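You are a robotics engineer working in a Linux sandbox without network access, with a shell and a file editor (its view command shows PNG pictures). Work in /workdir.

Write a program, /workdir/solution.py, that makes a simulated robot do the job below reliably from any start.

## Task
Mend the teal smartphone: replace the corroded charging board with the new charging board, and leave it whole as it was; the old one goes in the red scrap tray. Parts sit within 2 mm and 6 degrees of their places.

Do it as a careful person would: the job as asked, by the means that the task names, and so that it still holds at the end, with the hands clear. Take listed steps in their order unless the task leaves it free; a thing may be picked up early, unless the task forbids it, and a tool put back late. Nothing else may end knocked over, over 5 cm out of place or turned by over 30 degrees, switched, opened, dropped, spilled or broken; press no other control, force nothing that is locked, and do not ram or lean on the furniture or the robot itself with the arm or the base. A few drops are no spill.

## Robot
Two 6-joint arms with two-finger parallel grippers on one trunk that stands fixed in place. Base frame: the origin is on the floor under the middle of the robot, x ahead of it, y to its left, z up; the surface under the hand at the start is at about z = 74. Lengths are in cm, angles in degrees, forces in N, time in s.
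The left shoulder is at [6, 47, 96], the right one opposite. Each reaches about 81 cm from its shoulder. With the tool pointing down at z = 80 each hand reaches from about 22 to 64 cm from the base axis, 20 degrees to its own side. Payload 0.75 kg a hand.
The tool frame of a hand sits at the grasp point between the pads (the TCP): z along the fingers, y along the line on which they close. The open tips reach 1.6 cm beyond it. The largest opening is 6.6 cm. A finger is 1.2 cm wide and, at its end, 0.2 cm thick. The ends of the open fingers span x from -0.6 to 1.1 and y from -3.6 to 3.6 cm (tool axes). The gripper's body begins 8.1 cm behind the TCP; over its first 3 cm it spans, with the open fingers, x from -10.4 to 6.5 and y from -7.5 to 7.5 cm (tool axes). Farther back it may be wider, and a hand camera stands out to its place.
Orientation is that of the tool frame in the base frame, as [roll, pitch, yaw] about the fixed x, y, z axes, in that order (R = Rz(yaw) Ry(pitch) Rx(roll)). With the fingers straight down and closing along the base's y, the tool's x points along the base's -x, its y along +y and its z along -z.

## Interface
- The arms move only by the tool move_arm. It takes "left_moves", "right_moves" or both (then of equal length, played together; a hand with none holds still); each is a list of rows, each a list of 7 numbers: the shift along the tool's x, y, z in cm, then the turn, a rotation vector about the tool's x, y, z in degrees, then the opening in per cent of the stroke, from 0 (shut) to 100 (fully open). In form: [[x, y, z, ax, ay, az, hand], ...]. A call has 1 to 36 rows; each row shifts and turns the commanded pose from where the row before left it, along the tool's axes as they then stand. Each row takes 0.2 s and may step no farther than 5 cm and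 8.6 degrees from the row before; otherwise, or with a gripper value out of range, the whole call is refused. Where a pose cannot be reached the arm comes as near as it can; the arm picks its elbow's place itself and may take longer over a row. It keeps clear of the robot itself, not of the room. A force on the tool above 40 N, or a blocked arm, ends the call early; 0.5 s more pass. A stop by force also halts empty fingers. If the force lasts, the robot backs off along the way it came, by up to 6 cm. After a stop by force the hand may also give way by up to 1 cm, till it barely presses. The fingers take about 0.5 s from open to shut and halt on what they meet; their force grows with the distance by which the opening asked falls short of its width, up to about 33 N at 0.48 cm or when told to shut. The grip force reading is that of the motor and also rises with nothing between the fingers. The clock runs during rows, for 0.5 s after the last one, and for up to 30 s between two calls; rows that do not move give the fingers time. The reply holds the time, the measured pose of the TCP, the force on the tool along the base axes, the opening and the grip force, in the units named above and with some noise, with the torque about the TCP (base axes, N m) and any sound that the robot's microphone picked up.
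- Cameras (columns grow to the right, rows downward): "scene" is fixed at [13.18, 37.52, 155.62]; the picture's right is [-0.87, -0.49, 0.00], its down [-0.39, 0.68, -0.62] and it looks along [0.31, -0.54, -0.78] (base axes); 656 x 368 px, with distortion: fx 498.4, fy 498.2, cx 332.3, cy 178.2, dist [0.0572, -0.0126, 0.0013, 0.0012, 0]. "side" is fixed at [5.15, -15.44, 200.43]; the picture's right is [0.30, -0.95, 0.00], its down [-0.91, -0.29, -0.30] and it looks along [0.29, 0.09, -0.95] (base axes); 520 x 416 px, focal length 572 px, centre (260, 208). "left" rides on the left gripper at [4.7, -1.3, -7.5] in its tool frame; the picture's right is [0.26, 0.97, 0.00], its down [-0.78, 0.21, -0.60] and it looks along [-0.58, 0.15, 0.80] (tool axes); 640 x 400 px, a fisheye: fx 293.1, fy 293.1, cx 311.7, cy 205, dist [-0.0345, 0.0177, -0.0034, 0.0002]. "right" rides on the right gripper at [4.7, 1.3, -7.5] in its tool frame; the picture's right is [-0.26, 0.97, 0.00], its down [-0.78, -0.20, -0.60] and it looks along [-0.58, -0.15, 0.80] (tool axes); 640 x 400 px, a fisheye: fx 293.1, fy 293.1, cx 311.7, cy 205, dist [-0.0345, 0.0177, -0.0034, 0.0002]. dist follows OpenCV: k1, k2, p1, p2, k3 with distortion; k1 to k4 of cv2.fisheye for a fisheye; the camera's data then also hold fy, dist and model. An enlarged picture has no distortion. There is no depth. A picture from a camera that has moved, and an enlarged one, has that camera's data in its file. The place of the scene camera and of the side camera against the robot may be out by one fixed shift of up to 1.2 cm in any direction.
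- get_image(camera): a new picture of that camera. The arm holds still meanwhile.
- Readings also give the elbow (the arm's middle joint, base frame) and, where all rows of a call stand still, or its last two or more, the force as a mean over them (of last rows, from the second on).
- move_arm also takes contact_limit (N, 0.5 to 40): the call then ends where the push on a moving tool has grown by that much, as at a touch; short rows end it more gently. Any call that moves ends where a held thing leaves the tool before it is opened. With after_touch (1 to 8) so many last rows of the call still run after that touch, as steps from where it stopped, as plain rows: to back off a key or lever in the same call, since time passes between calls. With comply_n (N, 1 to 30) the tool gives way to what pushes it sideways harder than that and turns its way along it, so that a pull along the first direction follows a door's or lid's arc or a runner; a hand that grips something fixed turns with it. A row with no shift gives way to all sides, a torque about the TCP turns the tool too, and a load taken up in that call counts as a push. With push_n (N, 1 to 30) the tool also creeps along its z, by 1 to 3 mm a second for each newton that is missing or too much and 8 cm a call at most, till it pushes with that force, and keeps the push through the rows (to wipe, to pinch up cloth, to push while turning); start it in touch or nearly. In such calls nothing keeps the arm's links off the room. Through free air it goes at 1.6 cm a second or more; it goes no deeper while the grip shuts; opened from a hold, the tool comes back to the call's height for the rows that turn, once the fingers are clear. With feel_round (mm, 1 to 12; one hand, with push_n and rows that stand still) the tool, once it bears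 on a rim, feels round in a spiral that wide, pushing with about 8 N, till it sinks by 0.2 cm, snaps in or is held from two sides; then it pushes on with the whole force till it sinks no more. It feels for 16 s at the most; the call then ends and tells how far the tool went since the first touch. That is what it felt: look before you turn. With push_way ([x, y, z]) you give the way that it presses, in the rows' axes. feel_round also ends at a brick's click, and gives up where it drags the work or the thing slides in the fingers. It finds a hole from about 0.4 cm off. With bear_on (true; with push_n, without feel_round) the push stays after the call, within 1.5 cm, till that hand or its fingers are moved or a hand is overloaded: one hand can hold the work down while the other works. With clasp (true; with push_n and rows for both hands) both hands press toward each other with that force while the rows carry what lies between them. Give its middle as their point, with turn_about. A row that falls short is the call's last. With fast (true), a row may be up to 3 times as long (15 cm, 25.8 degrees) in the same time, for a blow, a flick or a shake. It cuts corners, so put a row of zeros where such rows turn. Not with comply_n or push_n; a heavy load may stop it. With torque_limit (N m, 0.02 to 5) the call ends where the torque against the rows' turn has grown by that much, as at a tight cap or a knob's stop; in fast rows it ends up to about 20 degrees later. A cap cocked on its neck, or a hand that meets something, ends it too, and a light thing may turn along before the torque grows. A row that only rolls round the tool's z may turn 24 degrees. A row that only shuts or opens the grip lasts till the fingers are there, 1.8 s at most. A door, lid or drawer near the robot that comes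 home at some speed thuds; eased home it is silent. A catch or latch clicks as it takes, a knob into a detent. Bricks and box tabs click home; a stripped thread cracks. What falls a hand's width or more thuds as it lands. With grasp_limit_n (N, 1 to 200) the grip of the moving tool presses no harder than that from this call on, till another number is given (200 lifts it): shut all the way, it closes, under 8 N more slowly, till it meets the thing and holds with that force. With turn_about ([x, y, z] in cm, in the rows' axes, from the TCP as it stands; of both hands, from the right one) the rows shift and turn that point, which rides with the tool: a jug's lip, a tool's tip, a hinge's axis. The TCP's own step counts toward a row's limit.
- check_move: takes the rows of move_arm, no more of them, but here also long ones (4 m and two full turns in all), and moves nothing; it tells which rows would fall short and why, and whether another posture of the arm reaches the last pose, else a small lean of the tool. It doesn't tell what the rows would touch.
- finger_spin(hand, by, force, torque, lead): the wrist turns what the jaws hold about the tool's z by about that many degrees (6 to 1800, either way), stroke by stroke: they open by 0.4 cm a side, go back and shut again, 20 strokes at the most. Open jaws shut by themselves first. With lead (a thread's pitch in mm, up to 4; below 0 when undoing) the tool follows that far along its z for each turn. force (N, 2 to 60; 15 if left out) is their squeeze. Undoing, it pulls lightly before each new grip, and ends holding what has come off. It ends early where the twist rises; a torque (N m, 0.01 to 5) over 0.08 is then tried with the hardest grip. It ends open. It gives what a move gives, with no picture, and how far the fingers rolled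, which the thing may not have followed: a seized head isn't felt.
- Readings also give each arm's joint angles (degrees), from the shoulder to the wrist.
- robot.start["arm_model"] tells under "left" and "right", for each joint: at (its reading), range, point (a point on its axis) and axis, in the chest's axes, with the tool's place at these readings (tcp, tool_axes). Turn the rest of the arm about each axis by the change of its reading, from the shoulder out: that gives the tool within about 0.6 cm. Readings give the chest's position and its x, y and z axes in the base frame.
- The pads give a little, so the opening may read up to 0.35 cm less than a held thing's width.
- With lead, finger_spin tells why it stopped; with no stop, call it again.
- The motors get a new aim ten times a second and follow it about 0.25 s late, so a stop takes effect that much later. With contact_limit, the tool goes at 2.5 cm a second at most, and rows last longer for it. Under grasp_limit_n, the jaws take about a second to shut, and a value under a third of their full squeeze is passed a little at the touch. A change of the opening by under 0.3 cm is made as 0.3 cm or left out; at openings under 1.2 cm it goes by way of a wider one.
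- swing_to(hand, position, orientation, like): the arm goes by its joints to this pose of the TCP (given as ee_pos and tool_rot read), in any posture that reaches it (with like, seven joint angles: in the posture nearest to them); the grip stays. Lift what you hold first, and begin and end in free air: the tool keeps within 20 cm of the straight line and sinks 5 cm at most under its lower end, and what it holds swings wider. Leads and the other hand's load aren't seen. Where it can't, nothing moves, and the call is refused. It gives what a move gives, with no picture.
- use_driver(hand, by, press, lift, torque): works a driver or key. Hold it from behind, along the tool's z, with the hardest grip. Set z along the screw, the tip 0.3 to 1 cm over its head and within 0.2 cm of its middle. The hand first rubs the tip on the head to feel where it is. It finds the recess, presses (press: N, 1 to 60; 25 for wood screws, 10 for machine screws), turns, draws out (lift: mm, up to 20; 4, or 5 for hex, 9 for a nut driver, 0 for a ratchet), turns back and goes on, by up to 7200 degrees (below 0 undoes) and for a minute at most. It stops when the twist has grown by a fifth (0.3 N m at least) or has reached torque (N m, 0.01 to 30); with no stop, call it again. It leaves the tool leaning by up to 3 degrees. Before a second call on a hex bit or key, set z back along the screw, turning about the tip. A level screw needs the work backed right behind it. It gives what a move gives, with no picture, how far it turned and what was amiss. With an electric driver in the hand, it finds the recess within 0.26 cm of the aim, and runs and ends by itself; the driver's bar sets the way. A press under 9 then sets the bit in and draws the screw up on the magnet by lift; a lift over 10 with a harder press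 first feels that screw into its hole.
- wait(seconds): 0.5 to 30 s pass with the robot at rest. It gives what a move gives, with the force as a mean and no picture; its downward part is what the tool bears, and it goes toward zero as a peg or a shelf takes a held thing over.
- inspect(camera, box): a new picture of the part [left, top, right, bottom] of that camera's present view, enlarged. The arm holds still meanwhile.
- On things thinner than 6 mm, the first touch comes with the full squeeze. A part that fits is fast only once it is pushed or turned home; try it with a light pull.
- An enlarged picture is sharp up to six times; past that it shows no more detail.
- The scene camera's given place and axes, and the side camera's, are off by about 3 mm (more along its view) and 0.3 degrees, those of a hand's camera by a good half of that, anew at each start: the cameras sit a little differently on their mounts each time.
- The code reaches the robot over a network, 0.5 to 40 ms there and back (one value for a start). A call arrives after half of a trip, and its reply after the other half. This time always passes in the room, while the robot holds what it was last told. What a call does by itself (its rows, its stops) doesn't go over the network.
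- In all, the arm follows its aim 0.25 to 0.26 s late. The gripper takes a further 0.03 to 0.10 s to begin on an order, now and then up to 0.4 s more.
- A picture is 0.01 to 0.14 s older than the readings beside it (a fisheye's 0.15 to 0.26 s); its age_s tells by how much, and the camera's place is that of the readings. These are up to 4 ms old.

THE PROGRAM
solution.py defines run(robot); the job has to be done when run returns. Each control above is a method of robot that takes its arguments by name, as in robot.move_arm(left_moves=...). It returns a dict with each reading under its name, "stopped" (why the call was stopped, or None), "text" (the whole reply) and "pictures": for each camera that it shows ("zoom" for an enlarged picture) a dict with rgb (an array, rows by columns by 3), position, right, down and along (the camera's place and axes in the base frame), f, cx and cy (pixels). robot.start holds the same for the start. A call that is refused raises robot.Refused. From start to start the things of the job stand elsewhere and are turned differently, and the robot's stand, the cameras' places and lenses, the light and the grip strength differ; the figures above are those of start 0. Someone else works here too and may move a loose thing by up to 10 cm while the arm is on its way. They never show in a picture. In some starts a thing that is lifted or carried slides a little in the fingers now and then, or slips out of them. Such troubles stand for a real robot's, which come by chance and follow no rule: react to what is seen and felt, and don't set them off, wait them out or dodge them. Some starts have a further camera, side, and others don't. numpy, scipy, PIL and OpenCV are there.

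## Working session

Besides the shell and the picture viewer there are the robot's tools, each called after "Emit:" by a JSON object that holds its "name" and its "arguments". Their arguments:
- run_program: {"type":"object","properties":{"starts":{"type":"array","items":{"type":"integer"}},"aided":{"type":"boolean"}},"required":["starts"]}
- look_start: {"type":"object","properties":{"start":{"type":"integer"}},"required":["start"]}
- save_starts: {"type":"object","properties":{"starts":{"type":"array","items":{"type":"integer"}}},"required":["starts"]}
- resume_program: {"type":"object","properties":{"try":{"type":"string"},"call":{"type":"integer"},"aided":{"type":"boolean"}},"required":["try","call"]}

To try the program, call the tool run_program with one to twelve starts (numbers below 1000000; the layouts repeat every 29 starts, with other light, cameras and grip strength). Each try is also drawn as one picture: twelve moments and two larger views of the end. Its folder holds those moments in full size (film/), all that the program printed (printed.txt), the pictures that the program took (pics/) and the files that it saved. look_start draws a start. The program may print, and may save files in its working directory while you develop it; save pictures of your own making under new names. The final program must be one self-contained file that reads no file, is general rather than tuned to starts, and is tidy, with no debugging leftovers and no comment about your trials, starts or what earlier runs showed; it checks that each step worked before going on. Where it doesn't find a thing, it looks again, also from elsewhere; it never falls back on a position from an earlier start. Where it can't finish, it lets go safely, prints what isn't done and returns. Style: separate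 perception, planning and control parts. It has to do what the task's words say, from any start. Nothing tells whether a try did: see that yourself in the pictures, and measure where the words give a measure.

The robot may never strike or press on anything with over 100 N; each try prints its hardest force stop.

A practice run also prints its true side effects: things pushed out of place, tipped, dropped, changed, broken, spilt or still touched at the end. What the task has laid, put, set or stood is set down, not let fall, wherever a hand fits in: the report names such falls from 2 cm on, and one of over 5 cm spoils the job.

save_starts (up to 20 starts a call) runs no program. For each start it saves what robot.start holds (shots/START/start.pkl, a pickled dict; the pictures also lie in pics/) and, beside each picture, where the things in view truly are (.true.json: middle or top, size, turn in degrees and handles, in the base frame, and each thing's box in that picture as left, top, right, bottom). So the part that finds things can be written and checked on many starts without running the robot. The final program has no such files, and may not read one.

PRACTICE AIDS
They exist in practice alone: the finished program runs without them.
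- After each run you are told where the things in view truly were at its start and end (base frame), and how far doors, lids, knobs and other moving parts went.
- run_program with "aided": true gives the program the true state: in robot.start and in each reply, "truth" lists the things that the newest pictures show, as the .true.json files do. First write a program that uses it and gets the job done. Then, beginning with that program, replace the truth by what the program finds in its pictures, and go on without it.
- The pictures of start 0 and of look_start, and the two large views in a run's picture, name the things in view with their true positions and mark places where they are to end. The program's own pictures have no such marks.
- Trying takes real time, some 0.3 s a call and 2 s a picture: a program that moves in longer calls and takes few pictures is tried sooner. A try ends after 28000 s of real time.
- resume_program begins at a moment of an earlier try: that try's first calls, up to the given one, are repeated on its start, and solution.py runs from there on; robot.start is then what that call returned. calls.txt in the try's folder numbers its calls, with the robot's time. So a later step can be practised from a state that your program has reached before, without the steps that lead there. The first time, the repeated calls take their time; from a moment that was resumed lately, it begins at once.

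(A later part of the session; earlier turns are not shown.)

```bash
cd /workdir && cat src/l_repair.py src/z_run.py src/c_models.py
```

```text
TRIES = 7


class Repair(Handling):
    """The steps of the job.  Each goes on from the state that it finds, so it can be tried again."""

    failures = 0

    def steps(self):
        bench = self.bench
        return ([("look over the bench", self.survey, ())]
                + [(f"take out the {part.name}", self.take_out, (part,)) for part in bench.stack[::-1]]
                + [("put the corroded board in the scrap tray", self.scrap, (bench.old,))]
                + [(f"fit the {part.name}", self.install, (part,)) for part in [bench.new, *bench.stack]])

    def survey(self):
        bench = self.bench
        for arm in self.arms:
            arm.stand_aside()
        holder, views = find_holder({name: self.robot.get_image(camera=name)["pictures"][name]
                                     for name in self.robot.start["pictures"]})
        self.hands = sorted((Hand(arm, holder) for arm in self.arms), key=lambda hand: hand.distance(np.zeros(3)))
        main = self.active = self.hands[0]
        close_views = self.orient(main)
        if not close_views:
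            raise Trouble(f"the {main.side} hand's camera does not find the holder")
        for view in close_views + views:
            self.space.add(view)
        for thing, lift in ((bench.tray, 0.0), (bench.new, PEDESTAL)):
            rated = []
            for view in close_views + views:
                rated += bench.identify(main, view, thing, likely_places(view, thing.body, lift, np.zeros(2), 26))
            score, place = best_of(rated)
            log("survey", thing.name, score, place)  # DEV
            thing.place = place if score > 0.35 else None
            if score < 0.55:
                self.search(thing, thing.middle if score > 0.35 else np.zeros(2))
        bench.pad.place = bench.new.place.copy()
        self.hands.sort(key=lambda hand: hand.distance(np.zeros(3)) + 0.15 * hand.distance(bench.new.middle))
        self.reserve_spots()

    def reserve_spots(self):
        bench, main, grip = self.bench, self.hands[0], self.bench.new.grips[0]
        tray_hand = tray_plan(bench.tray, bench.old, self.hands)[0]
        if tray_hand is not main or lean_for(main, grip, [bench.new.place])[1] > 1.5:
            self.reserve(bench.new, [(hand, grip.hold(15)) for hand in self.hands])
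        for part in sorted(bench.stack, key=lambda part: -np.prod((part.body.high - part.body.low)[:2])):
            self.reserve(part, [(main, part.grip.hold(lean_for(main, part.grip, [part.place])[0]))])

    def reserve(self, part, reachers):
        """Set a place on the bench aside for a part, if there is one that the (hand, hold) pairs reach."""
        self.space.spots.pop(part, None)
        for margin in (0.5, 0.1):
            place = self.space.find(part, self.bench.known(), reachers, np.array([-10.0, 0.0]), margin)
            if place is not None:
                self.space.spots[part] = place
                log("spot", part.name, apply(place, part.body.middle), yaw_of(place), len(reachers))  # DEV
                return place
        return None

    def spot_for(self, part, reachers):
        """A place on the bench for a part, if need be one set aside for another part or seen to be taken before."""
        for relent in (lambda: None, self.space.spots.clear, lambda: self.space.blocked.fill(0)):
            relent()
            if self.reserve(part, reachers) is not None:
                return self.space.spots[part]
        raise Trouble(f"there is no room on the bench for the {part.name}")

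    def park(self, part, others=()):
        """Set a held part down on the bare bench, where its own hand and the other (hand, hold) pairs reach it."""
        hand, reachers = part.hand, [(part.hand, part.hold), *others]
        place = self.space.spots.get(part)
        for attempt in range(6):
            if attempt or place is None or any(one.stretch(place @ hold) > REACH + 1 for one, hold in reachers):
                place = self.spot_for(part, reachers)
            if self.spot_is_clear(hand, part, place):
                if self.set_down(part, place, 0.55 + 0.15 * attempt):
                    return
                self.space.block(grid_over(footprint(part, place, 0)))
        raise Trouble(f"no bare place is to be found for the {part.name}")

    def find(self, part):
        """Make sure where a part is that was lost, or that could not be taken from the holder."""
        if part.lost:
            self.search(part, part.middle)
        elif part.hand or not part.misses:
            return
        if part.over_holder and not (part.seated and part.presses):
            hand = min(self.hands, key=lambda hand: hand.distance(part.middle) + 3 * (hand is not self.active))
            self.use(hand)
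            self.locate(hand, part)
            part.seated = part.seated and (self.misfit(part) < [0.18, 0.15]).all()

    def take(self, part, takers, goals):
        """Pick a part up; if it lies awkwardly on the bench, slide it free first."""
        cost, plan = grip_plan(self.bench, part, self.hands, takers, goals)
        if cost > 18 and apply(part.place, part.base())[:, 2].min() < BENCH + 0.3:
            self.drag(part)
            cost, plan = grip_plan(self.bench, part, self.hands, takers, goals)
        if plan is None:
            raise Trouble(f"the {part.name} lies out of reach")
        self.pick(part, *plan)

    def bring(self, part, takers, goals):
        """Get a part into one of the hands that can take it to these poses, if need be by way of the bench."""
        grip = part.grips[0]
        for _ in range(3):
            if not part.hand:
                self.take(part, takers, goals)
            in_reach = all(part.hand.stretch(goal @ part.hold) < REACH + 2 for goal in goals)
            if part.hand in takers and part.grip is grip and in_reach:
                return
            hand = min(takers, key=lambda hand: lean_for(hand, grip, goals)[1] + (hand is not self.hands[0]))
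            self.park(part, [(hand, grip.hold(max(15, lean_for(hand, grip, goals)[0])))])
        raise Trouble(f"neither hand can bring the {part.name} to its place")

    def take_out(self, part):
        self.find(part)
        if not part.hand and part.over_holder:
            self.take(part, self.hands, [])
        if part.hand:
            self.park(part)

    def scrap(self, part):
        bench, tray = self.bench, self.bench.tray
        if tray.lost:
            self.search(tray, tray.middle)
        self.find(part)
        outline = apply(inverse(tray.place) @ part.place, part.base())[:, :2]
        if not part.hand and (np.abs(outline) < TRAY.high[:2]).all():
            return
        hand, place, lean = tray_plan(tray, part, self.hands)
        if bench.new in self.space.spots:
            self.space.spots[part] = self.space.spots[bench.new]
        self.bring(part, [hand], [])
        self.space.spots.pop(part, None)
        tip = self.tip_for(part, place, lean - part.lean)
        tip[2, 3] = self.cruise(part)
        hand.travel(tip, tip[2, 3])
        view = hand.look(apply(tray.place, tray.corners(1.0)))
        if not bench.measure(hand, view, tray, 1.5, 8, 0.3, 1.0) or bench.resembles(hand, view, tray) < 0.3:
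            tray.lost = True
            raise Trouble("the scrap tray is not where it was")
        tray.place = pose([*tray.place[:2, 3], 0], yaw=yaw_of(tray.place))
        _, place, lean = tray_plan(tray, part, [hand])
        if not self.set_down(part, place, 0.55 + 0.2 * self.failures, lean - part.lean):
            raise Trouble("the corroded board does not come down on the tray's floor")

    def install(self, part):
        if part.hand:
            self.park(part)
        self.find(part)
        if part.bed and part.refusals > 1:
            self.take_out(part)
            part.refusals = 0
            self.is_seated(self.active, part.bed, 0.12)
        if part.bed and not part.bed.seated:
            self.install(part.bed)
        self.bring(part, self.hands, [self.bench.frame.place])
        self.space.spots.pop(part, None)
        hand, snaps = part.hand, part.hand.arm.snaps
        self.seat(part)
        if not self.is_seated(hand, part, 0.095 + 0.02 * min(self.failures, 4)):
            part.refusals += 1
            raise Trouble(f"the {part.name} did not drop into its seat")
        for point in 2 * list(part.presses):
            if hand.arm.snaps <= snaps:
                self.press(hand, part, point)
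        if part.presses and hand.arm.snaps <= snaps:
            part.seated, part.refusals = False, 2
            raise Trouble(f"the {part.name} did not snap home")

    # ---- when a step goes wrong

    def attempt(self, step, *arguments):
        for self.failures in range(TRIES):
            try:
                if self.failures:
                    self.recover()
                return step(*arguments)
            except Trouble as trouble:
                log("TROUBLE", trouble)  # DEV
                if self.failures == TRIES - 1:
                    raise
                print(f"Trying again: {trouble}.")

    def recover(self):
        """Bring the working hand to a safe height, and note whether it has lost what it held."""
        hand = self.active
        if hand is None:
            return
        part = self.bench.held_by(hand)
        if part and not self.grips(hand, part):
            part.place, part.hand, part.lost = part.pose, None, True
            part = None
        hand.arm.stopped, hand.arm.offset = None, np.zeros(6)
        if not part and hand.arm.gap > 0.3 and hand.arm.opening == 0:
            hand.grip(hand.arm.gap + 0.8)
        hand.rise(max(0.0, self.cruise(part) - hand.tip[2, 3]), pace=0.4)

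    def finish(self):
        """Set down what is still held, and take the hands clear."""
        if self.active is None:
            return
        for action in (self.recover, self.unload, lambda: self.retire(self.active)):
            try:
                action()
            except (Trouble, self.robot.Refused) as trouble:
                print(f"While letting go: {trouble}.")

    def unload(self):
        """Park a held part, or else lower it where it was taken from till it rests there."""
        hand = self.active
        part = self.bench.held_by(hand)
        if part is None:
            return
        try:
            self.park(part)
        except Trouble:
            self.recover()
            if part.hand:
                hand.travel(raised(self.tip_for(part, part.place), 0.8), self.cruise(part))
                hand.touch()
                self.let_go(hand, part, part.play)


def run(robot):
    repair = Repair(robot)
    steps = repair.steps()
    try:
        while steps:
            _, step, arguments = steps[0]
            repair.attempt(step, *arguments)
            steps.pop(0)
    except Exception as trouble:
        print(f"Stopped: {trouble}.")
        print("Not done: " + "; ".join(name for name, _, _ in steps) + ".")
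    else:
        print("The new charging board is in, the phone is closed, and the old board lies in the scrap tray.")
    repair.finish()
BENCH, PEDESTAL = -1.4, -0.6
BENCH_GREY = np.array([140.0, 138.0, 135.0])
ORANGE, TEAL, STEEL, BLACK = (175, 82, 28), (35, 100, 100), (150, 150, 150), (25, 25, 25)
DARK, SLATE, BLUE, AMBER, COPPER = (40, 40, 43), (52, 52, 54), (20, 50, 115), (130, 90, 10), (135, 75, 22)
PAD_GREY, STOP_GREY, WHITE, FINGER_GREY = (88, 84, 78), (95, 95, 97), (180, 175, 170), (35, 33, 32)
GOLD, PAD_BLUE, RED = (130, 90, 25), (116, 133, 150), (125, 22, 22)

HOLDER = Body(
    [box(-8.2, 8.2, -4.39, 4.39, -1.4, 0, ORANGE, radius=0.58)]
    + [disc(x, y, 0.29, 0, 0.1, (120, 118, 115)) for x in (-7.42, 7.42) for y in (-3.61, 3.61)]
    + [box(x - 0.6, x + 0.6, y - 0.2, y + 0.2, 0, 0.44, STOP_GREY, side=(45, 45, 45))
       for x in (-4.6, 4.6) for y in (-3.24, 3.24)]
    + [box(x - 0.4, x + 0.4, -1.8, 1.8, 0, 0.44, STOP_GREY, side=(45, 45, 45)) for x in (-6.85, 6.85)])
COVER = Body([box(-6.3, 6.3, -2.9, 2.9, 0.46, 1.38, TEAL, radius=0.78, side=(40, 70, 70), gloss=1.0),
              disc(4.97, 1.55, 0.7, 1.38, 1.42, BLACK), box(4.67, 5.29, 0.09, 0.5, 1.38, 1.39, WHITE)])
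FRAME = Body([box(-6.2, 6.2, -2.8, 2.8, 0, 0.3, (30, 30, 32), radius=0.68, sharp=False)]
             + wall(12.6, 5.8, 0.78, 0.15, 0, 0.5, DARK, side=BLACK)
             + [box(2.25, 5.92, -2.6, 2.6, 0.3, 0.47, BLUE, radius=0.4), box(4.1, 5.61, -2.2, 0.2, 0.47, 0.7, STEEL),
                box(2.4, 3.3, 1.1, 2.3, 0.47, 0.65, BLACK), box(4.3, 5.6, 0.91, 2.19, 0.47, 1.13, BLACK),
                disc(4.97, 1.55, 0.47, 1.13, 1.14, STEEL), disc(4.97, 1.55, 0.36, 1.13, 1.145, BLACK),
                box(-3.7, 1.9, -0.15, 2.2, 0.3, 0.4, PAD_GREY), box(-3.7, 1.9, -2.2, -1.45, 0.3, 0.4, PAD_GREY)])
COIL = Body([box(-2.8, 1.2, -2.5, 2.5, 0.6, 1.15, SLATE), disc(-0.8, 0, 1.845, 1.15, 1.16, COPPER),
             disc(-0.8, 0, 0.8, 1.15, 1.165, SLATE)])
BATTERY = Body([box(-3.7, 1.9, -2.2, 2.2, 0.4, 0.9, WHITE), box(1.45, 1.86, -2.16, 2.16, 0.9, 0.91, BLACK)])
GUARD = Body([box(-5.85, -4.15, -1.55, 0.45, 0.8, 1.2, (120, 120, 120), side=(110, 110, 110))]
             + [disc(-5, y, 0.12, 1.2, 1.205, BLACK) for y in (-1.25, 0.15)])
SPEAKER = Body([box(-5.7, -4.3, 0.8, 2.3, 0.45, 1.14, BLACK),
                box(-5.45, -4.55, 1.05, 2.05, 1.14, 1.15, (120, 120, 120))])
CABLE = Body([box(-4.0, 2.1, -1.4, -0.2, 0.3, 0.38, AMBER)]
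             + [solid for x in (-4.55, 2.65) for solid in (box(x - 0.35, x + 0.35, -1.5, -0.1, 0.5, 0.8, AMBER),
                                                           box(x - 0.24, x + 0.24, -1.4, -0.2, 0.78, 0.81, STOP_GREY))]
             + [box(x - 0.15, x + 0.15, -1.4, -0.2, 0.45, 0.55, AMBER, sharp=False) for x in (-4.05, 2.15)])
PAD = Body([box(-7.2, -2.8, -3.8, 3.8, -0.8, -0.6, PAD_BLUE, radius=0.4),
            box(-6.0, -4.0, -1.75, 1.75, -0.6, 0.3, PAD_BLUE)])
TRAY = Body([box(-6.0, 6.0, -4.25, 4.25, -1.4, -1.0, RED, radius=0.7, sharp=False)]
            + wall(12.5, 9.0, 0.9, 0.3, -1.4, 0.8, RED, side=RED))


def board(colour, shell):
    socket = [(-5.865, -5.725, 0.775, 2.325), (-4.275, -4.135, 0.775, 2.325),
              (-5.725, -4.275, 0.635, 0.775), (-5.725, -4.275, 2.325, 2.465)]
    return Body([box(-5.9, -4.1, -2.5, 2.5, 0.3, 0.45, colour), box(-5.79, -4.52, -2.39, -1.66, 0.45, 0.78, BLACK),
                 box(-5.9, -5.18, -0.44, 0.44, 0.45, 0.74, shell, radius=0.1),
                 box(-4.8, -4.3, -1.4, -0.2, 0.44, 0.46, GOLD)]
                + [box(*piece, 0.45, 0.55, BLACK) for piece in socket])


def finger(sign):
    """One finger in the tool frame, with the gripping edge of its tip at y = 0."""
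    blade = np.array([(0.89, 0, 1.6), (0.89, 0.18, 1.6), (-0.1, 0, 1.57), (-0.1, 0.18, 1.57),
                      (1.88, 0.53, -3.4), (1.88, 2.41, -3.4), (-1.88, 0.5, -3.4), (-1.88, 2.41, -3.4)]) * [1, sign, 1]
    edges = [(blade[a], blade[b]) for a, b in ((0, 1), (0, 2), (1, 5), (2, 6), (0, 4))]
    profile = [(1.9 + 1.1 * np.cos(a), -5.3 + 1.1 * np.sin(a)) for a in np.radians(range(0, 360, 30))]
    profile += [(1.9, -3.4), (-1.9, -3.4), (-2.6, -5.5), (-2.6, -8.0), (2.6, -8.0)]
    knuckle = np.array([(x, sign * y, z) for x, z in profile for y in (0.55, 3.0)])
    return Body([Solid(blade, FINGER_GREY, edges, FINGER_GREY), Solid(knuckle, FINGER_GREY, (), FINGER_GREY)], 0.04)


PHONE_IN_HOLDER = Body(HOLDER.solids + FRAME.solids[:21] + COVER.solids)
OLD_BOARD, NEW_BOARD = board((50, 58, 30), (110, 85, 65)), board(BLUE, STEEL)
FINGERS = {sign: finger(sign) for sign in (-1, 1)}
```

```bash
cd /workdir && cat src/j_plan.py src/h_hand.py
```

```text
# ----------------------------------------------------------------------------- planning

REACH = 57.0
LEANS = (0, 5, -5, 10, -10, 15, -15, 20, -20, 25, -25, 30, -30)


def overreach(hand, tip):
    """By how much a pose lies beyond a hand's easy reach, or too near to the trunk."""
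    return max(hand.stretch(tip) - REACH, 1.5 * (0.6 - hand.arm.chain.room(hand.tool_for(tip))))


def easiest_lean(hand, tips, leans=LEANS):
    """The least lean with which a hand reaches all the poses tips(lean) at ease, and by how much it overreaches."""
    best = 0, np.inf
    for lean in leans:
        if best[1] <= np.interp(abs(lean), [15, 20, 25], [-0.7, 0.3, 2.0]):
            break
        excess = max((overreach(hand, tip) for tip in tips(lean)), default=-REACH)
        if excess < best[1] - 0.3:
            best = lean, excess
    return best


def lean_for(hand, grip, places, leans=LEANS):
    return easiest_lean(hand, lambda lean: [place @ grip.hold(lean) for place in places], leans)


def openings(bench, part, grip):
    """By how much more than its width the fingers may open round a part, at what cost, and with which leans."""
    if part.seated:
        return [(part.play, 0.0, LEANS)]
    tips = apply(part.place @ grip.hold(0), [(0, sign * (grip.width / 2 + 0.8), 0) for sign in (-1, 1)])
    ways, unfooted = [], (bench.ground(tips, None) < tips[:, 2] - 0.8).all() and not part.over_holder
    for play, cost in ((part.play if part.over_holder else 1.4, 0.0), (0.8, 1.0), (0.5, 4.0)):
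        points = np.concatenate([apply(part.place, grip.cover(min(play, STROKE - grip.width), lean, (0, 0.7, 1.4, 2.1)))
                                 for lean in LEANS])
        ground = bench.ground(points, part)
        overlaps = ((ground - points[:, 2]) * (ground > BENCH)).reshape(len(LEANS), -1).max(1)
        ways.append((play, cost + 5 * unfooted, np.compress(overlaps < 0.05, LEANS)))
        if (overlaps < 0.05).all():
            return ways
    return ways + [(0.5, 12 + 10 * overlaps.min(), np.compress(overlaps < overlaps.min() + 0.1, LEANS))]


def grip_plan(bench, part, hands, takers, goals):
    """The cost of taking a part so that one of the takers brings it to the goals, and (hand, grip, lean, play)."""
    best = np.inf, None
    for grip in part.grips[:1] if part.seated else part.grips:
        for (play, cost, leans), hand, direct in itertools.product(openings(bench, part, grip), hands, (True, False)):
            cost += 5 * grip.misses * (not part.seated) + 3 * (hand is not hands[0]) + 6 * (not direct)
            if cost < best[0] and (not direct or grip is part.grips[0] and hand in takers):
                lean, excess = lean_for(hand, grip, [part.place, *goals] if direct else [part.place], leans)
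                cost += abs(lean) / 20 + 2 * max(excess, 0) + 6 * max(excess - 1.5, 0)
                if cost < best[0] and excess < 3:
                    best = cost, (hand, grip, lean, play)
    return best


def drag_plan(bench, space, part, hands):
    """For a part that cannot be gripped as it lies: a hand, the pose of its shut tips on it, and a freeing shift."""
    free, grip = space.without(part, bench.known()), part.grips[0]
    points = grid_over(footprint(part, part.place, 0.2))
    top = apply(part.place, [*part.body.middle[:2], part.body.high[2]])
    shifts = [turn([0, 0, heading]) @ [length, 0, 0] for length in (3, 5, 7, 9) for heading in range(0, 360, 30)]
    for shift in sorted(shifts, key=lambda shift: np.linalg.norm(shift) + 60 * space.clutter(free, points + shift)):
        after, beyond = pose(shift) @ part.place, pose(1.2 * shift) @ part.place
        if any(lean_for(hand, grip, [beyond])[1] < 0.3 and hand.stretch(after @ grip.hold(0)) < np.inf
               for hand in hands):
            for lean, hand, yaw in itertools.product((0, -15, 15, -30, 30, -45, 45), hands, (0, 45, -45)):
                tip = Grip(top, yaw, 0).hold(lean)
                if all(hand.stretch(pose(way) @ tip) < REACH + 1 for way in ([-1, 0, 0], [0, 0, 2], shift)):
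                    return hand, tip, shift
    raise Trouble(f"the {part.name} lies out of reach")


def vantage(hand, point, height, rotation=attitude()):
    """A pose in reach from which the camera looks down on a point, or on the bench as near to it as can be."""
    tip = pose([*point[:2], height], rotation)
    chain = hand.arm.chain
    for _ in range(40):
        tip[:3, 3] += hand.base[:3, 0] * max(0.0, 0.5 - chain.room(hand.tool_for(tip)))
        if chain.stretch(hand.tool_for(tip)) < REACH:
            break
        toward = (apply(hand.base, chain.shoulder) - tip[:3, 3]) * [1, 1, 0]
        tip[:3, 3] += toward / np.linalg.norm(toward)
    return tip


def side_views(hand, point):
    """Poses from which to look at a point from different sides: the present side first, then the easiest."""
    def station(yaw):
        return vantage(hand, point - turn([0, 0, yaw]) @ [2.5, 0, 0], 3.2, attitude(yaw))

    def effort(yaw):
        return hand.stretch(station(yaw)) + 10 * np.linalg.norm((station(yaw)[:3, 3] - point)[:2])

    present = 90 * round(wrap(yaw_of(hand.tip) + 180) / 90)
    easiest = min((-90, 90), key=effort)
    yaws = (present, 0, -present) if present else (0, easiest, -easiest)
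    return [station(yaw) for yaw in yaws if effort(yaw) < np.inf]


def lookouts(hands, space, near, height, stances):
    """Hands with poses from which to look over the bench, round a point first, and the middle of what each adds."""
    def inset(spots):
        """Counts in the strip before the trunk, which lies in too deep a shadow to be on the map."""
        return np.maximum(space.inset(spots), space.inset(spots + [7, 0]))

    points = np.array(list(itertools.product(np.arange(-36, 22, 2.0), np.arange(-34, 35, 2.0), [BENCH])))
    points = points[inset(points[:, :2]) > -2]
    distance = np.linalg.norm(points[:, :2] - near[:2], axis=1)
    weights = np.exp(-distance ** 2 / 18) + 0.2 * (distance < 12) + 0.004
    stations = []
    for hand, x, y, (yaw, lean) in itertools.product(hands, range(-30, 13, 3), range(-28, 29, 4), stances):
        tip, chain = pose([x, y, height], attitude(yaw, lean)), hand.arm.chain
        if chain.stretch(hand.tool_for(tip)) < REACH and chain.room(hand.tool_for(tip)) > 0.5 and inset(tip[:2, 3]) > 3:
            local = apply(inverse(tip @ inverse(TIP) @ hand.mount), points)
            seen = hand.lens.holds(hand.lens.project(local), 30)
            seen &= in_sight(hand.mount, OPEN_FINGERS, apply(hand.mount, local))
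            quality = seen * np.clip((32 - np.linalg.norm(local, axis=1)) / 14, 0, 1)
            ease = (1.0 if hand is hands[0] else 0.4) * (1.0 if (yaw, lean) == stances[0] else 0.8)
            stations.append((hand, tip, quality, ease))
    for _ in range(12):
        ranked = sorted(stations, key=lambda station: -station[3] * weights @ station[2])
        for hand, tip, quality, _ in ranked:
            if hand.stretch(tip) < np.inf:
                yield hand, tip, np.average(points[:, :2], 0, weights * quality + 1e-12)
                weights = weights * (1 - 0.9 * quality)
                break


def grid_over(outline):
    """Points on the bench top that fill a rectangle."""
    along, across = (share.reshape(-1, 1) for share in np.meshgrid(*[np.linspace(0, 1, 12)] * 2))
    points = outline[0] + along * (outline[1] - outline[0]) + across * (outline[3] - outline[0])
    return np.c_[points, np.full(len(points), BENCH)]


def sidelong(hand, part, tip, outline, space):
    """A pose near a given one from which the camera sees most of a rectangle on the bench, past the held part."""
    points, best = grid_over(outline), (-np.inf, tip)
    for back in (-4, -2, 0, 2, 4):
        for side in (-8, -5, 0, 5, 8):
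            option = pose(turn([0, 0, yaw_of(tip) + 180]) @ [back, side, 0]) @ tip
            motion = option @ inverse(hand.tip)
            camera = motion @ hand.camera
            scene = [(body, motion @ place) for body, place in [(part.body, part.pose), *hand.fingers()]]
            seen = in_sight(camera, scene, points) & hand.lens.holds(hand.lens.project(apply(inverse(camera), points)))
            score = seen.mean() - 0.01 * np.hypot(back, side)
            over_bench = space.inset(option[:2, 3]) > min(5, space.inset(tip[:2, 3]))
            if score > best[0] and over_bench and hand.stretch(option) < REACH + 1:
                best = score, option
    return best[1]


def footprint(part, place, margin):
    """The outline, on the bench, of a part with the fingers opened on it."""
    points = np.r_[part.corners(), part.grip.cover(1.0), part.grips[0].cover(1.0)]
    (x0, y0), (x1, y1) = points.min(0)[:2] - margin, points.max(0)[:2] + margin
    return apply(place, [(x0, y0, 0), (x1, y0, 0), (x1, y1, 0), (x0, y1, 0)])[:, :2]


def on_bench(part, spot, yaw, level=BENCH):
    return pose([*spot, level], yaw=yaw) @ pose(-np.r_[part.body.middle[:2], part.body.low[2]])


class FreeSpace:
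    """A map of the bench top that was seen to be bare, with the places set aside for parts."""

    RADIUS, CELL = 36.0, 0.25

    def __init__(self):
        self.line = np.arange(-int(self.RADIUS / self.CELL), int(self.RADIUS / self.CELL) + 1) * self.CELL
        self.bare = np.zeros((len(self.line),) * 2, bool)
        self.blocked = np.zeros(self.bare.shape, np.uint8)
        self.spots, self.border = {}, np.zeros((1, 3))

    def add(self, view):
        self.bare |= bare_bench(view, np.zeros(2), self.RADIUS, self.CELL)
        self.border = ConvexHull(np.r_[self.line[np.argwhere(self.bare)[:, ::-1]], HOLDER.corners[:, :2]]).equations

    def inset(self, points):
        """How far points are, at least, from the edge of the bench."""
        return -(points @ self.border[:, :2].T + self.border[:, 2]).max(-1)

    def block(self, points):
        """Note that something lies on these points."""
        for cell in np.rint(points[:, :2] / self.CELL + len(self.line) // 2).astype(int).tolist():
            cv2.circle(self.blocked, cell, 4, 1, -1)

    def paint(self, mask, outline, origin, value):
        cv2.fillConvexPoly(mask, cv2.convexHull(np.rint(outline / self.CELL + origin).astype(np.int32)), value)

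    def without(self, part, things):
        """The cells that a part may cover."""
        free = cv2.erode(self.bare.astype(np.uint8) & ~self.blocked, np.ones((3, 3)), borderValue=0)
        outlines = [footprint(other, place, 0.3) for other, place in self.spots.items() if other is not part]
        outlines += [apply(thing.pose, thing.corners(1.0))[:, :2] for thing in things
                     if thing is not part and not thing.hand]
        for outline in outlines:
            self.paint(free, outline, len(free) // 2, 0)
        return free

    def clutter(self, free, points):
        """The share of some points that do not lie in free cells."""
        column, row = np.clip(np.rint(points[:, :2] / self.CELL).astype(int) + len(free) // 2, 0, len(free) - 1).T
        return 1 - free[row, column].mean()

    def find(self, part, things, reachers, near, margin):
        """A pose on the bare bench for a part, close to a point and in reach of each (hand, hold)."""
        taken, options = 1.0 - self.without(part, things).astype(np.float32), []
        spots = np.stack(np.meshgrid(self.line, self.line), -1)
        remoteness = np.linalg.norm(spots - near[:2], axis=2) + 1.5 * np.maximum(6 - self.inset(spots), 0)
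        for heading in (0, 90, -90):
            yaw = heading - part.grips[0].yaw
            place, stamp = on_bench(part, (0, 0), yaw), np.zeros((81, 81), np.uint8)
            self.paint(stamp, footprint(part, place, margin), 40, 1)
            cost = remoteness + abs(heading) / 15
            cost[cv2.filter2D(taken, -1, stamp.astype(np.float32), borderType=cv2.BORDER_REPLICATE) > 0.5] = np.inf
            for hand, hold in reachers:
                chain, tool = hand.arm.chain, hand.tool_for(place @ hold)
                offset = hand.base[:3, :3] @ (apply(tool, chain.wrist) - chain.shoulder)
                stretch = np.hypot(np.linalg.norm(spots + offset[:2], axis=2), offset[2])
                room = chain.room(tool) + spots @ hand.base[:2, 0]
                cost += 4 * np.maximum(stretch - (REACH - 2), 0) + np.maximum(2 - room, 0)
                cost[(stretch > REACH + 1) | (stretch < 28) | (room < 0.2)] = np.inf
            while cost.min() < np.inf:
                spot = spots.reshape(-1, 2)[cost.argmin()]
                place = on_bench(part, spot, yaw)
                if all(hand.stretch(place @ hold) < np.inf for hand, hold in reachers):
                    options.append((cost.min(), place))
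                    break
                cost[np.linalg.norm(spots - spot, axis=2) < 2] = np.inf
        return min(options, key=lambda option: option[0])[1] if options else None


def tray_plan(tray, part, hands):
    """The hand, the place in the tray and the lean of the fingers with which a part is best laid there."""
    grip = part.grips[0]
    fingers = [(x, y, -2.6) for x in (-1.3, 1.3) for y in np.array([-1, 1]) * (grip.width / 2 + 2.0)]
    options = []
    for x, y, yaw in itertools.product(np.arange(-4, 4.1), np.arange(-2, 2.1), range(-90, 91, 30)):
        place = on_bench(part, apply(tray.place, [x, y, 0])[:2], yaw, BENCH + 0.4)
        for lean in range(0, 41, 10):
            tip = place @ grip.hold(lean)
            outline = apply(inverse(tray.place), np.r_[apply(place, part.base()), apply(tip, fingers)])
            if (np.abs(outline[:, :2]) < TRAY.high[:2] - 0.9).all():
                for hand in hands:
                    excess = max(hand.arm.chain.stretch(hand.tool_for(raised(tip, 2))) - REACH, 0)
                    cost = 0.5 * np.hypot(x, y) + abs(yaw) / 60 + (lean / 10) ** 2 + 5 * excess
                    options.append((cost + 8 * (hand is not hands[0]), hand, place, lean))
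    for _, hand, place, lean in sorted(options, key=lambda option: option[0]):
        if hand.stretch(place @ grip.hold(lean)) < REACH + 2:
            return hand, place, lean
    raise Trouble("the scrap tray is out of reach")


TIP = pose([0.4, 0, 1.59])
STROKE = 6.6
OPEN_FINGERS = [(FINGERS[sign], pose([0, sign * STROKE / 2, 0])) for sign in (-1, 1)]
SINK, BEAR = np.array([0, 1, 0, 0, 0, 0]), np.array([0, 1, 0.35, 0, 0, 0])


def attitude(yaw=0.0, lean=0.0):
    """Fingers down and closing across the given heading, with their tips leaning toward it."""
    return turn([0, 0, yaw]) @ turn([0, -lean, 0]) @ np.diag([-1.0, 1.0, -1.0])


def raised(place, height):
    return pose([0, 0, height]) @ place


class Hand:
    """An arm with its fingers and its camera.  It is steered by the pose of its finger tips in the holder's frame."""

    def __init__(self, arm, holder):
        self.robot, self.side, self.arm = arm.robot, arm.side, arm
        self.lens = View(arm.robot.start["pictures"][arm.side])
        self.mount, self.base = inverse(arm.chain.tool) @ self.lens.pose, inverse(holder)
        self.shift, self.skew = np.zeros(3), np.eye(3)
        self.oriented, self.clarity, self.squeeze = False, 0.55, 200

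    @property
    def tip(self):
        read = self.base @ self.arm.tool @ TIP
        return pose(read[:3, 3] + self.shift, self.skew @ read[:3, :3])

    @property
    def camera(self):
        return self.tip @ inverse(TIP) @ self.mount

    @property
    def lowest(self):
        """The height of the lower corner of the finger tips."""
        return self.tip[2, 3] - 0.5 * abs(self.tip[2, 0])

    def fingers(self):
        return [(FINGERS[sign], self.tip @ inverse(TIP) @ pose([0, sign * self.arm.gap / 2, 0])) for sign in (-1, 1)]

    def tool_for(self, tip):
        return inverse(self.base) @ pose(tip[:3, 3] - self.shift, self.skew.T @ tip[:3, :3]) @ inverse(TIP)

    def correct(self, motion):
        """Take into account that the fixed things appear moved by this much."""
        true, tip = inverse(motion) @ self.tip, self.tip
        self.shift = self.shift + true[:3, 3] - tip[:3, 3]
        self.skew = turn(turn_of(true[:3, :3] @ tip[:3, :3].T @ self.skew))

    def distance(self, point):
        """How far a point is from the shoulder, on the level."""
        return np.linalg.norm((point - apply(self.base, self.arm.chain.shoulder))[:2])

    def stretch(self, tip):
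        """How far the arm has to reach for a pose; infinite if it would meet the trunk or a joint's end."""
        chain, tool = self.arm.chain, self.tool_for(tip)
        stretch = chain.stretch(tool)
        if stretch > 60 or chain.room(tool) < 0:
            return stretch if stretch > 60 else np.inf
        joints = chain.posture(tool)
        return stretch if ((joints > chain.range[:, 0] + 4) & (joints < chain.range[:, 1] - 4)).all() else np.inf

    def look(self, points=None, least=110):
        """A picture, enlarged so that it holds these points if any are given."""
        self.arm.note(self.robot.wait(seconds=0.5))
        if points is None:
            view = View(self.robot.get_image(camera=self.side)["pictures"][self.side])
        else:
            view = enlarge(self.robot, self.side, self.lens, apply(inverse(self.camera), points), least)
        view.pose = self.camera
        return view

    def calibrate(self):
        """Find how the camera sits on the hand from a picture of the open fingers, if that is the clearest so far."""
        view = self.look(np.concatenate([apply(place, body.corners[:4]) for body, place in self.fingers()]), 280)
        result = fit(view, self.fingers(), [], [], self.tip, [0.4, 0.4, 0.4, 0.2, 0.2, 0.2], reach=0.6)
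        log("calibrate", result.support, step_of(inverse(self.tip) @ result.motion @ self.tip)[:3])  # DEV
        if result.support > self.clarity:
            self.mount, self.clarity = inverse(result.motion @ self.tip @ inverse(TIP)) @ self.camera, result.support

    def check(self):
        if self.arm.stopped:
            raise Trouble(f"the {self.side} arm {self.arm.stopped}")

    def grip(self, opening, squeeze=200):
        self.arm.opening = float(np.clip(100 * opening / STROKE, 0, 100))
        self.arm.send([], rest=2, **({} if squeeze == self.squeeze else {"grasp_limit_n": squeeze}))
        self.squeeze = squeeze

    def go(self, tip, pace=3.0, **options):
        self.arm.follow(self.arm.line(self.tool_for(tip), pace), **options)
        self.check()

    def rise(self, height, pace=1.0, **options):
        self.go(raised(self.tip, height), pace, **{"learn": 0.0, **options})

    def travel(self, tip, floor):
        """Go to a pose in free air, no lower than the floor on the way, and come to rest for a picture."""
        far, pace = np.linalg.norm((tip - self.tip)[:2, 3]) > 1.5, 3.0 if self.arm.opening else 2.0
        if far and self.tip[2, 3] < floor - 0.4:
            self.rise(floor - self.tip[2, 3])
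        if far and tip[2, 3] < floor - 0.3:
            self.go(raised(tip, floor - tip[2, 3]), pace)
            self.go(tip, pace=1.0, rest=1)
        else:
            self.go(tip, pace, rest=2)

    def step(self, tip, point=(0, 0, 0), **options):
        """One small move that puts a point, given in the frame of the tips, where it is at this pose."""
        joints = self.arm.near(self.tool_for(tip), apply(TIP, point))
        self.arm.follow([(joints + self.arm.joints) / 2, joints], **options)
        self.check()

    def touch(self):
        """Sink till something bears the hand.  Only the shoulder is moved, so the tips do not slide once in touch."""
        arm = self.arm
        for _ in range(5):
            joints, level = arm.joints, self.tip[2, 3]
            drop_per_degree = -arm.chain.forward(joints)[1][2] @ SINK
            arm.follow([joints + angle * SINK for angle in (0.33, 0.66, 1.0)], learn=0.0)
            self.check()
            if (arm.joints - joints) @ SINK < 0.4 or level - self.tip[2, 3] < 0.3 * drop_per_degree:
                return
        raise Trouble(f"the {self.side} hand feels nothing under it")

    def slide(self, shift):
        """Move along what the hand rests on, bearing on it with a few newtons."""
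        path = self.arm.line(self.tool_for(pose(shift) @ self.tip), 0.5)
        self.arm.follow([joints + 0.8 * SINK for joints in path], rest=1, learn=0.0)
        self.check()

    def ease(self):
        """Take the weight off what the hand rests on, so that the fingers can slide on it."""
        arm, level = self.arm, self.tip[2, 3]
        for share in (0.4, 0.0):
            arm.send([arm.joints + arm.lead(arm.joints, -share * SINK)], rest=1)
            self.check()
            if self.tip[2, 3] < level + 0.1:
                return
            self.touch()

    def relax(self):
        """Let no joint pull hard, so that the hand neither creeps nor springs while the fingers move."""
        arm = self.arm
        arm.offset[0] = 0.0
        pull = arm.chain.solve(arm.aim, arm.joints) - arm.joints - arm.lead(arm.joints, 0.0)
        arm.send([arm.joints + arm.lead(arm.joints, 0.4 * np.clip(pull / arm.BAND, -1, 1))])
        self.check()

    def bear(self, force):
        """Push ever harder on what the hand rests on, till it snaps or the force is reached."""
        arm, snaps = self.arm, self.arm.snaps
        start = arm.joints + arm.lead(arm.joints, SINK)
        for angle in np.arange(1.5, 6.0, 0.6):
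            arm.send([start + angle * BEAR], rest=2)
            log("bear", angle, self)  # DEV
            if arm.stopped or arm.snaps > snaps or arm.force[2] > force:
                break

    def settle(self, tip, points, across, upright, tries=4):
        """Step toward a pose till the readings put these points within the given distances of their goals."""
        for _ in range(tries):
            self.step(tip, np.mean(points, 0), rest=1)
            errors = apply(self.tip, points) - apply(tip, points)
            if np.linalg.norm(errors[:, :2], axis=1).max() < across and abs(errors[:, 2].mean()) < upright:
                break
```

```bash
cd /workdir && cat tools/dev.py | head -150; cat tools/lg.sh; grep -n "=== \|STEP\|step" runs/046_start2025/out.txt | head -30
```

```text
import pickle,json,os,time,traceback
np.set_printoptions(precision=2,suppress=True,linewidth=220)
DEV={'n':0,'pic':0,'fits':[],'calls':[],'truth':{},'origin':None}
def P(*a):
    with open('out.txt','a') as f: print(*a,file=f)
def log(*a):
    out=[]
    for x in a:
        if isinstance(x,Hand):
            T=x.tip;x=f"| {x.side[0]} tip {T[:3,3]} F {x.arm.force.round(0)} gap {x.arm.gap} off {(x.arm.chain.solve(x.arm.aim,x.arm.joints)-x.arm.joints)[1:3].round(1)}"
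        elif isinstance(x,np.ndarray) and x.shape==(4,4): x=f"{x[:3,3]} yaw {yaw_of(x):.1f}"
        elif isinstance(x,float): x=round(x,2)
        out.append(x)
    if out[0]=='   misfit':
        t=open('out.txt').read();open('out.txt','w').write(t[:-1]+' ~ '+str(out[1])+'\n');return
    P(DEV['n'],*out)
class Spy:
    def __init__(s,robot): s.r=robot; s.start=robot.start; s.Refused=robot.Refused
    def __getattr__(s,n):
        def f(**k):
            r=getattr(s.r,n)(**k); DEV['n']+=1; DEV['pic']+=len(r.get('pictures') or {})>0
            DEV['calls'].append((n,k,{a:b for a,b in r.items() if a!='pictures'}))
            for t in r.get('truth',[]): DEV['truth'][t['name']]=(DEV['n'],t)
            x=[l for l in r['text'].split('\n') if l.startswith(('heard','stopped','felt'))]
            if x or r.get('stopped'): P(DEV['n'],'  !!',x,r.get('stopped'))
            return r
        return f
def _names(L):
    g={id(v):k for k,v in globals().items() if isinstance(v,Body)};g.update({id(FINGERS[k]):k for k in(-1,1)})
    return [(g.get(id(b),'?'),p.copy()) for b,p in L]
_fit=fit
def fit(view,movers,others,vague,pivot,spread,reach=0.3,twist=0.0):
    t=time.process_time();r=_fit(view,movers,others,vague,pivot,spread,reach,twist)
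    m=_names(movers);d=step_of(inverse(pivot)@r.motion@pivot)
    DEV['fits'].append(dict(call=DEV['n'],pose=view.pose.copy(),movers=m,others=_names(others),vague=_names(vague),pivot=pivot.copy(),spread=spread,reach=reach,twist=twist,motion=r.motion,support=r.support,count=r.count))
    if reach<0.75 and twist!=6 and r.support<(0.5 if m[0][0] in('HOLDER','FRAME') else 0.62) and DEV['n']>4: P(DEV['n'],f'    fit#{len(DEV["fits"])-1}',m[0][0],f'r{reach:.1f} {r.support:.2f}/{r.count}',d[:3],d[3:].round(1),f'{time.process_time()-t:.1f}s')
    return r
_follow=Arm.follow
def follow(self,path,rest=0,learn=0.5,**o):
    q,off=self.joints.copy(),self.offset.copy();_follow(self,path,rest,learn,**o)
    DEV.setdefault('moves',[]).append(dict(n=DEV['n'],side=self.side,q=q,path=np.array(path),got=self.joints.copy(),off=off,aim=self.chain.solve(self.aim,self.joints),rest=rest,learn=learn,F=self.force,z=self.tool[2,3],hr=np.linalg.norm((apply(self.tool,self.chain.wrist)-self.chain.shoulder)[:2])))
Arm.follow=follow
class Pk(pickle.Pickler):
    def persistent_id(s,o):
        if isinstance(o,Spy): return 'ROBOT'
        if isinstance(o,Body): return _names([(o,np.eye(4))])[0][0]
        if isinstance(o,type) and o.__name__ in('Repair','Bench','Hand','Arm','Chain','View','Thing','Part','Grip','FreeSpace'): return o.__name__
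class Upk(pickle.Unpickler):
    def persistent_load(s,k): return s.robot if k=='ROBOT' else globals()[k]
SHORT={'white battery':'battery','square loudspeaker':'spk','charging coil':'coil','amber link cable':'cable','connector guard':'guard','corroded charging board':'old','teal back cover':'cover','new charging board':'new','smartphone frame':'frame','red scrap tray':'tray'}
SEEN={}
def truth():
    o=[]
    for n,(c,t) in DEV['truth'].items():
        if n in SHORT and c>=DEV['n']-1:
            if DEV['origin'] is None and n=='smartphone frame': DEV['origin']=np.array([*t['centre'][:2],75.4])
            if DEV['origin'] is not None: 
                x=f"{SHORT[n]} {','.join('%g'%v for v in (np.array(t['centre'])-DEV['origin']).round(1)+0)} y{t['yaw']+90:.0f} t{t['tilt']} z{t['foot_top_z'][0]-75.4:.1f}"
                if SEEN.get(n)!=x: o.append(x)
                SEEN[n]=x
    if o: P('   T',' | '.join(o))
def inject(job,cfg,robot):
    """practice only: let go of carried parts at random, to exercise the recovery"""
    rng=np.random.default_rng(int(abs(robot.start['left_ee_pos'][0]*1000+robot.start['right_ee_pos'][1]*77))+cfg.get('seed',0));done=set();_travel=Hand.travel
    def travel(self,tip,floor):
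        part=job.bench.held_by(self)
        if part and np.linalg.norm((tip-self.tip)[:2,3])>3 and len(done)<cfg.get('most',4) and part.name not in done and rng.random()<cfg['slip']*cfg.get('weights',{}).get(part.name,1):
            done.add(part.name)
            if self.tip[2,3]<floor-0.4: self.rise(floor-self.tip[2,3])
            path=self.arm.line(self.tool_for(raised(tip,max(0,floor-tip[2,3]))),2.0);k=int(rng.integers(0,max(1,len(path)-1)))
            if k: self.arm.follow(path[:k],learn=0.0)
            self.arm.opening=min(100.,100*(part.grip.width+0.5)/STROKE);self.arm.follow(path[k:k+3],learn=0.0);self.grip(0,self.squeeze)
            raise Trouble(f'INJECTED slip of the {part.name}')
        return _travel(self,tip,floor)
    if cfg.get('slip'): Hand.travel=travel
    if cfg.get('hook'): exec(open('/workdir/tools/'+cfg['hook']).read(),{**globals(),'job':job})
def run(robot):
    cfg=json.load(open('/workdir/dev.json'));robot=Spy(robot);first=0
    if cfg.get('resume') and robot.start['time_s']>1:
        u=Upk(open('/workdir/runs/'+cfg['resume'],'rb'));u.robot=robot;job,first,DEV['n'],DEV['origin']=u.load()
        fresh=Bench()
        for a,b in zip(job.bench.things,fresh.things):
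            for k,v in b.__dict__.items():
                if k not in('place','hand','in_hand','seated','lost','lean') or k not in a.__dict__: a.__dict__[k]=v
        for a in job.bench.things:
            if getattr(a,'bed',None) in fresh.things: a.bed=job.bench.things[fresh.things.index(a.bed)]
        for k,v in Repair(robot).__dict__.items(): job.__dict__.setdefault(k,v)
        for h in job.hands:
            if not hasattr(h.arm,"snaps"): h.arm.snaps=0;h.arm.offset=h.arm.offset+[0,0.6,0,0,0,0]
    else: job=Repair(robot)
    t0=time.time();inject(job,cfg,robot)
    try:
        for i,(name,step,args) in enumerate(job.steps()):
            if i<first: continue
            if i>=cfg.get('stop',99): break
            Pk(open(f's{i}.pkl','wb')).dump((job,i,DEV['n'],DEV['origin']))
            P('=====',i,name,'call',DEV['n'],f'real {time.time()-t0:.0f} cpu {time.process_time():.0f}')
            job.attempt(step,*args) if hasattr(job,'attempt') else step(*args)
            truth()
        Pk(open(f's{i}.pkl' if i>=cfg.get('stop',99) else 'end.pkl','wb')).dump((job,i,DEV['n'],DEV['origin']))
        P('END call',DEV['n'],f'real {time.time()-t0:.0f}')
        if hasattr(job,'finish') and 'stop' not in cfg: job.finish()
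    except Exception as e:
        P('FAILED',traceback.format_exc()[-900:]);print('FAILED',repr(e));truth()
        if hasattr(job,'finish') and 'stop' not in cfg: job.finish()
    finally:
        pickle.dump(DEV,open('dev.pkl','wb'))
#!/bin/bash
# lg.sh RUN FROMSTEP [TOSTEP] : log of the steps
awk -v a="$2" -v b="${3:-99}" '/^=====/{on=($2>=a && $2<=b)} on' /workdir/runs/$1/out.txt | grep -v "^ *File\|~~~\|^    [a-z]\|Traceback\|^$" | sed 's/  */ /g;s/\[ /[/g;s/ \]/]/g' | cut -c1-${W:-190}
1:===== 0 look over the bench call 0 real 0 cpu 0
12:===== 1 take out the back cover call 11 real 79 cpu 14
46:===== 2 take out the charging coil call 87 real 229 cpu 23
61:===== 3 take out the connector guard call 127 real 298 cpu 25
75:===== 4 take out the loudspeaker call 159 real 357 cpu 27
88:===== 5 take out the battery call 189 real 398 cpu 28
103:===== 6 take out the link cable call 227 real 450 cpu 30
128:===== 7 put the corroded board in the scrap tray call 289 real 587 cpu 46
215:    job.attempt(step,*args) if hasattr(job,'attempt') else step(*args)
218:    return step(*arguments)
```

```bash
cd /workdir && W=200 tools/lg.sh 046_start2025 6 7 | head -70; ls runs/046_start2025 runs/046_start2025/film
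```

```text
===== 6 take out the link cable call 227 real 450 cpu 30
235 pick link cable 0.71 [-0.01 0.07 -0.76] | l tip [2.84 -0.74 1.43] F [-1. 2. 4.] gap 2.18 off [0.3 0.1]
238 pick link cable 0.0 [-0.15 0. 0.02] | l tip [2.99 -0.81 0.65] F [4. -5. 6.] gap 2.18 off [0.3 0.5]
239 relaxed [-0.15 0. 0.02]
240 grip 20 0 0.8 [-0.16 -0.01 -0.01] | l tip [3. -0.82 0.68] F [-9. 12. 1.] gap 1.28 off [-0.3 0.1]
241 !! ['heard: pop'] None
241 lift 0.45 [-0.03 0.12 0.41]
242 lift 1.0 [0.04 0.01 0.77]
242 spot link cable [-15. -5.5 -1.15] 0.0 1
245 TROUBLE INJECTED slip of the link cable
252 search link cable [-9. 0. 7.] yaw 180.0 0.66 [-0.85 -0.81 0.56] 0.81 [-0.07 0.01 0.26] yaw -1.2
 T cable -1,-0.8,0.7 y-1 t0 z0.4 | old -4.9,0,0.5 y4 t2 z0.2
255 side 180.0 1 [0.01 -0.04 -0.] -1.26 0.21
258 side -90.0 2 [0.06 -0.06 -0.] -1.24 0.2
265 pick link cable 0.71 [-0. 0.04 -0.6] | l tip [2.8 -0.86 1.43] F [6. -7. 4.] gap 2.19 off [0.2 0.5]
269 pick link cable 0.0 [-0.08 0.06 -0.05] | l tip [2.89 -0.84 0.88] F [-15. 22. 2.] gap 2.19 off [-0.5 0.6]
270 relaxed [-0.06 -0.02 -0.03]
271 grip 20 0 0.8 [-0.12 0.01 -0.05] | l tip [2.92 -0.89 0.88] F [-2. 3. 0.] gap 1.26 off [-0.9 0.6]
272 lift 0.45 [-0. -0.04 0.5]
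273 lift 1.0 [-0.03 0.05 1.04]
277 spot check link cable 2389 0 234
281 set link cable 0.06 | l tip [-11.04 -5.5 -0.92] F [-0. -3. 10.] gap 1.26 off [1.2 0.1]
289 resembles link cable 0.94
289 lies link cable [-15.01 -5.43 -1.] -0.2 0.02
 T cable -14.9,-5.4,-1.2 y0 t0 z-1.4
===== 7 put the corroded board in the scrap tray call 289 real 587 cpu 46
299 pick corroded board 0.68 [-0.03 -0.13 -0.93] | l tip [-4.87 -2.16 1.57] F [4. -7. -6.] gap 1.47 off [-2.3 0.3]
303 pick corroded board 0.68 [-0.09 0.02 -0.75] | l tip [-4.82 -2.01 1.39] F [-2. 3. 3.] gap 1.47 off [-0. 0.6]
308 pick corroded board 0.0 [0.03 0.02 -0.09] | l tip [-4.94 -2.01 0.73] F [-11. 20. 5.] gap 1.47 off [0.2 0.3]
313 pick corroded board 0.0 [0.02 -0.05 -0.07] | l tip [-4.92 -2.08 0.71] F [2. -2. 2.] gap 1.47 off [-0.1 0.3]
314 relaxed [0.01 -0.04 -0.17]
318 pick corroded board 0.0 [-0.03 0.04 -0.06] | l tip [-4.89 -1.99 0.7] F [-7. 10. -1.] gap 1.47 off [-0.9 0.3]
319 relaxed [-0.1 0.06 -0.08]
320 grip 15 0 0.77 [-0.08 -0.03 -0.1] | l tip [-4.84 -2.05 0.74] F [1. -4. -1.] gap 0.62 off [-0.8 0.5]
321 lift 0.45 [-0. 0.01 0.02]
322 !! ['heard: pop'] None
322 lift 1.0 [-0.02 0.11 0.5]
323 lift 2.0 [-0.01 0.17 1.68]
327 TROUBLE the scrap tray is not where it was
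330 TROUBLE INJECTED slip of the corroded board
335 fit#233 HOLDER r0.7 0.24/900 [0.12 -0.28 0.06] [-1.1 -0.4 -0.4] 0.1s
337 search scrap tray [3. 12. 7.] yaw 180.0 0.41 [7.46 23.25 -0.28] 0.42 None
339 search scrap tray [3. 12. 7.] yaw 180.0 0.36 [7.05 20.86 -0.32] 0.43 [6.58 20.71 -0.18] yaw -54.1
342 fit#254 HOLDER r0.7 0.30/834 [0.2 -0.3 -0.02] [-1.2 -0.5 -0.] 0.2s
344 search scrap tray [-3. 12. 7.] yaw 180.0 0.18 [7.22 23.22 -0.28] 0.43 [6.58 20.71 -0.18] yaw -54.1
346 search scrap tray [-3. 12. 7.] yaw 180.0 0.18 [5.85 17.99 -0.34] 0.43 [6.58 20.71 -0.18] yaw -54.1
351 search scrap tray [6. 16. 7.] yaw 180.0 0.65 [6.53 20.65 -0.59] 0.67 [6.47 20.9 -0.44] yaw -54.4
 T frame 9.5,14.5,1.1 y-5 t19 z-1.5 | tray 6.1,20.8,-0.3 y35 t0 z-1.4 | old 4.8,14.3,2.1 y0 t17 z1.1
354 fit#287 HOLDER r0.7 0.20/852 [0.15 -0.26 0.16] [-0.6 -0.3 -0.2] 0.2s
356 search corroded board [0. 12. 7.] yaw 180.0 0.18 [7.07 12.74 -1.18] 0.42 None
359 fit#314 FRAME r0.1 0.04/264 [-0. 0. -0.] [0. -0. -0.] 0.0s
365 fit#345 HOLDER r0.7 0.39/900 [-0.02 0.05 0.04] [-0. 0.4 -0.1] 0.2s
365 fit#348 FRAME r0.1 0.02/516 [-0.01 0. -0.] [-0. 0. 0.] 0.0s
367 search corroded board [-6. 8. 7.] yaw 180.0 0.15 [7.57 18.41 -1.1] 0.42 None
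370 fit#374 HOLDER r0.7 0.29/900 [0.02 -0.05 -0.07] [-0.4 -0.6 -0.4] 0.2s
375 search corroded board [-6. 20. 7.] yaw 90.0 0.25 [-5.96 -11.24 -1.11] 0.42 None
389 calibrate 0.94 [-0.02 -0.11 0.18]
418 TROUBLE the corroded board is not to be seen
424 fit#488 HOLDER r0.7 0.17/850 [0.05 -0.07 0.] [0.1 -0.2 -0.3] 0.2s
427 fit#508 FRAME r0.1 0.04/293 [-0. 0.01 -0.] [0. -0. -0.] 0.0s
435 fit#539 HOLDER r0.7 0.43/900 [-0.53 -0.28 -0.06] [0.2 -1.3 -2.] 0.2s
435 fit#542 FRAME r0.1 0.03/900 [-0.01 0. -0.] [0. 0. -0.] 0.1s
438 fit#558 HOLDER r0.7 0.31/900 [-0.01 -0.01 0.01] [0.1 0. 0.] 0.3s
443 fit#575 HOLDER r0.7 0.33/884 [-0. 0.01 0.01] [-0.4 -0.4 -0.5] 0.2s
461 search corroded board [-6. 20. 7.] yaw 90.0 0.28 [-6.07 -11.27 -1.11] 0.42 None
469 TROUBLE the corroded board is not to be seen
475 fit#653 HOLDER r0.7 0.20/855 [0.04 -0. -0.01] [-0.2 0. -0.4] 0.2s
480 fit#670 HOLDER r0.7 0.42/900 [-0.01 0. -0.] [0.1 0.1 0.] 0.2s
480 fit#673 FRAME r0.1 0.03/900 [-0.02 0. -0.] [0. 0. -0.] 0.1s
487 search corroded board [-3. 16. 7.] yaw 180.0 0.17 [7.64 12.37 -1.15] 0.42 None
runs/046_start2025:
calls.txt
dev.pkl
film
film.png
out.txt
pics
printed.txt
s0.pkl
s1.pkl
s2.pkl
s3.pkl
s4.pkl
s5.pkl
s6.pkl
s7.pkl
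solution.py

runs/046_start2025/film:
00_0s.png
01_45s.png
02_83s.png
03_142s.png
04_202s.png
05_279s.png
06_385s.png
07_536s.png
08_708s.png
09_878s.png
10_1032s.png
11_1159s.png
```

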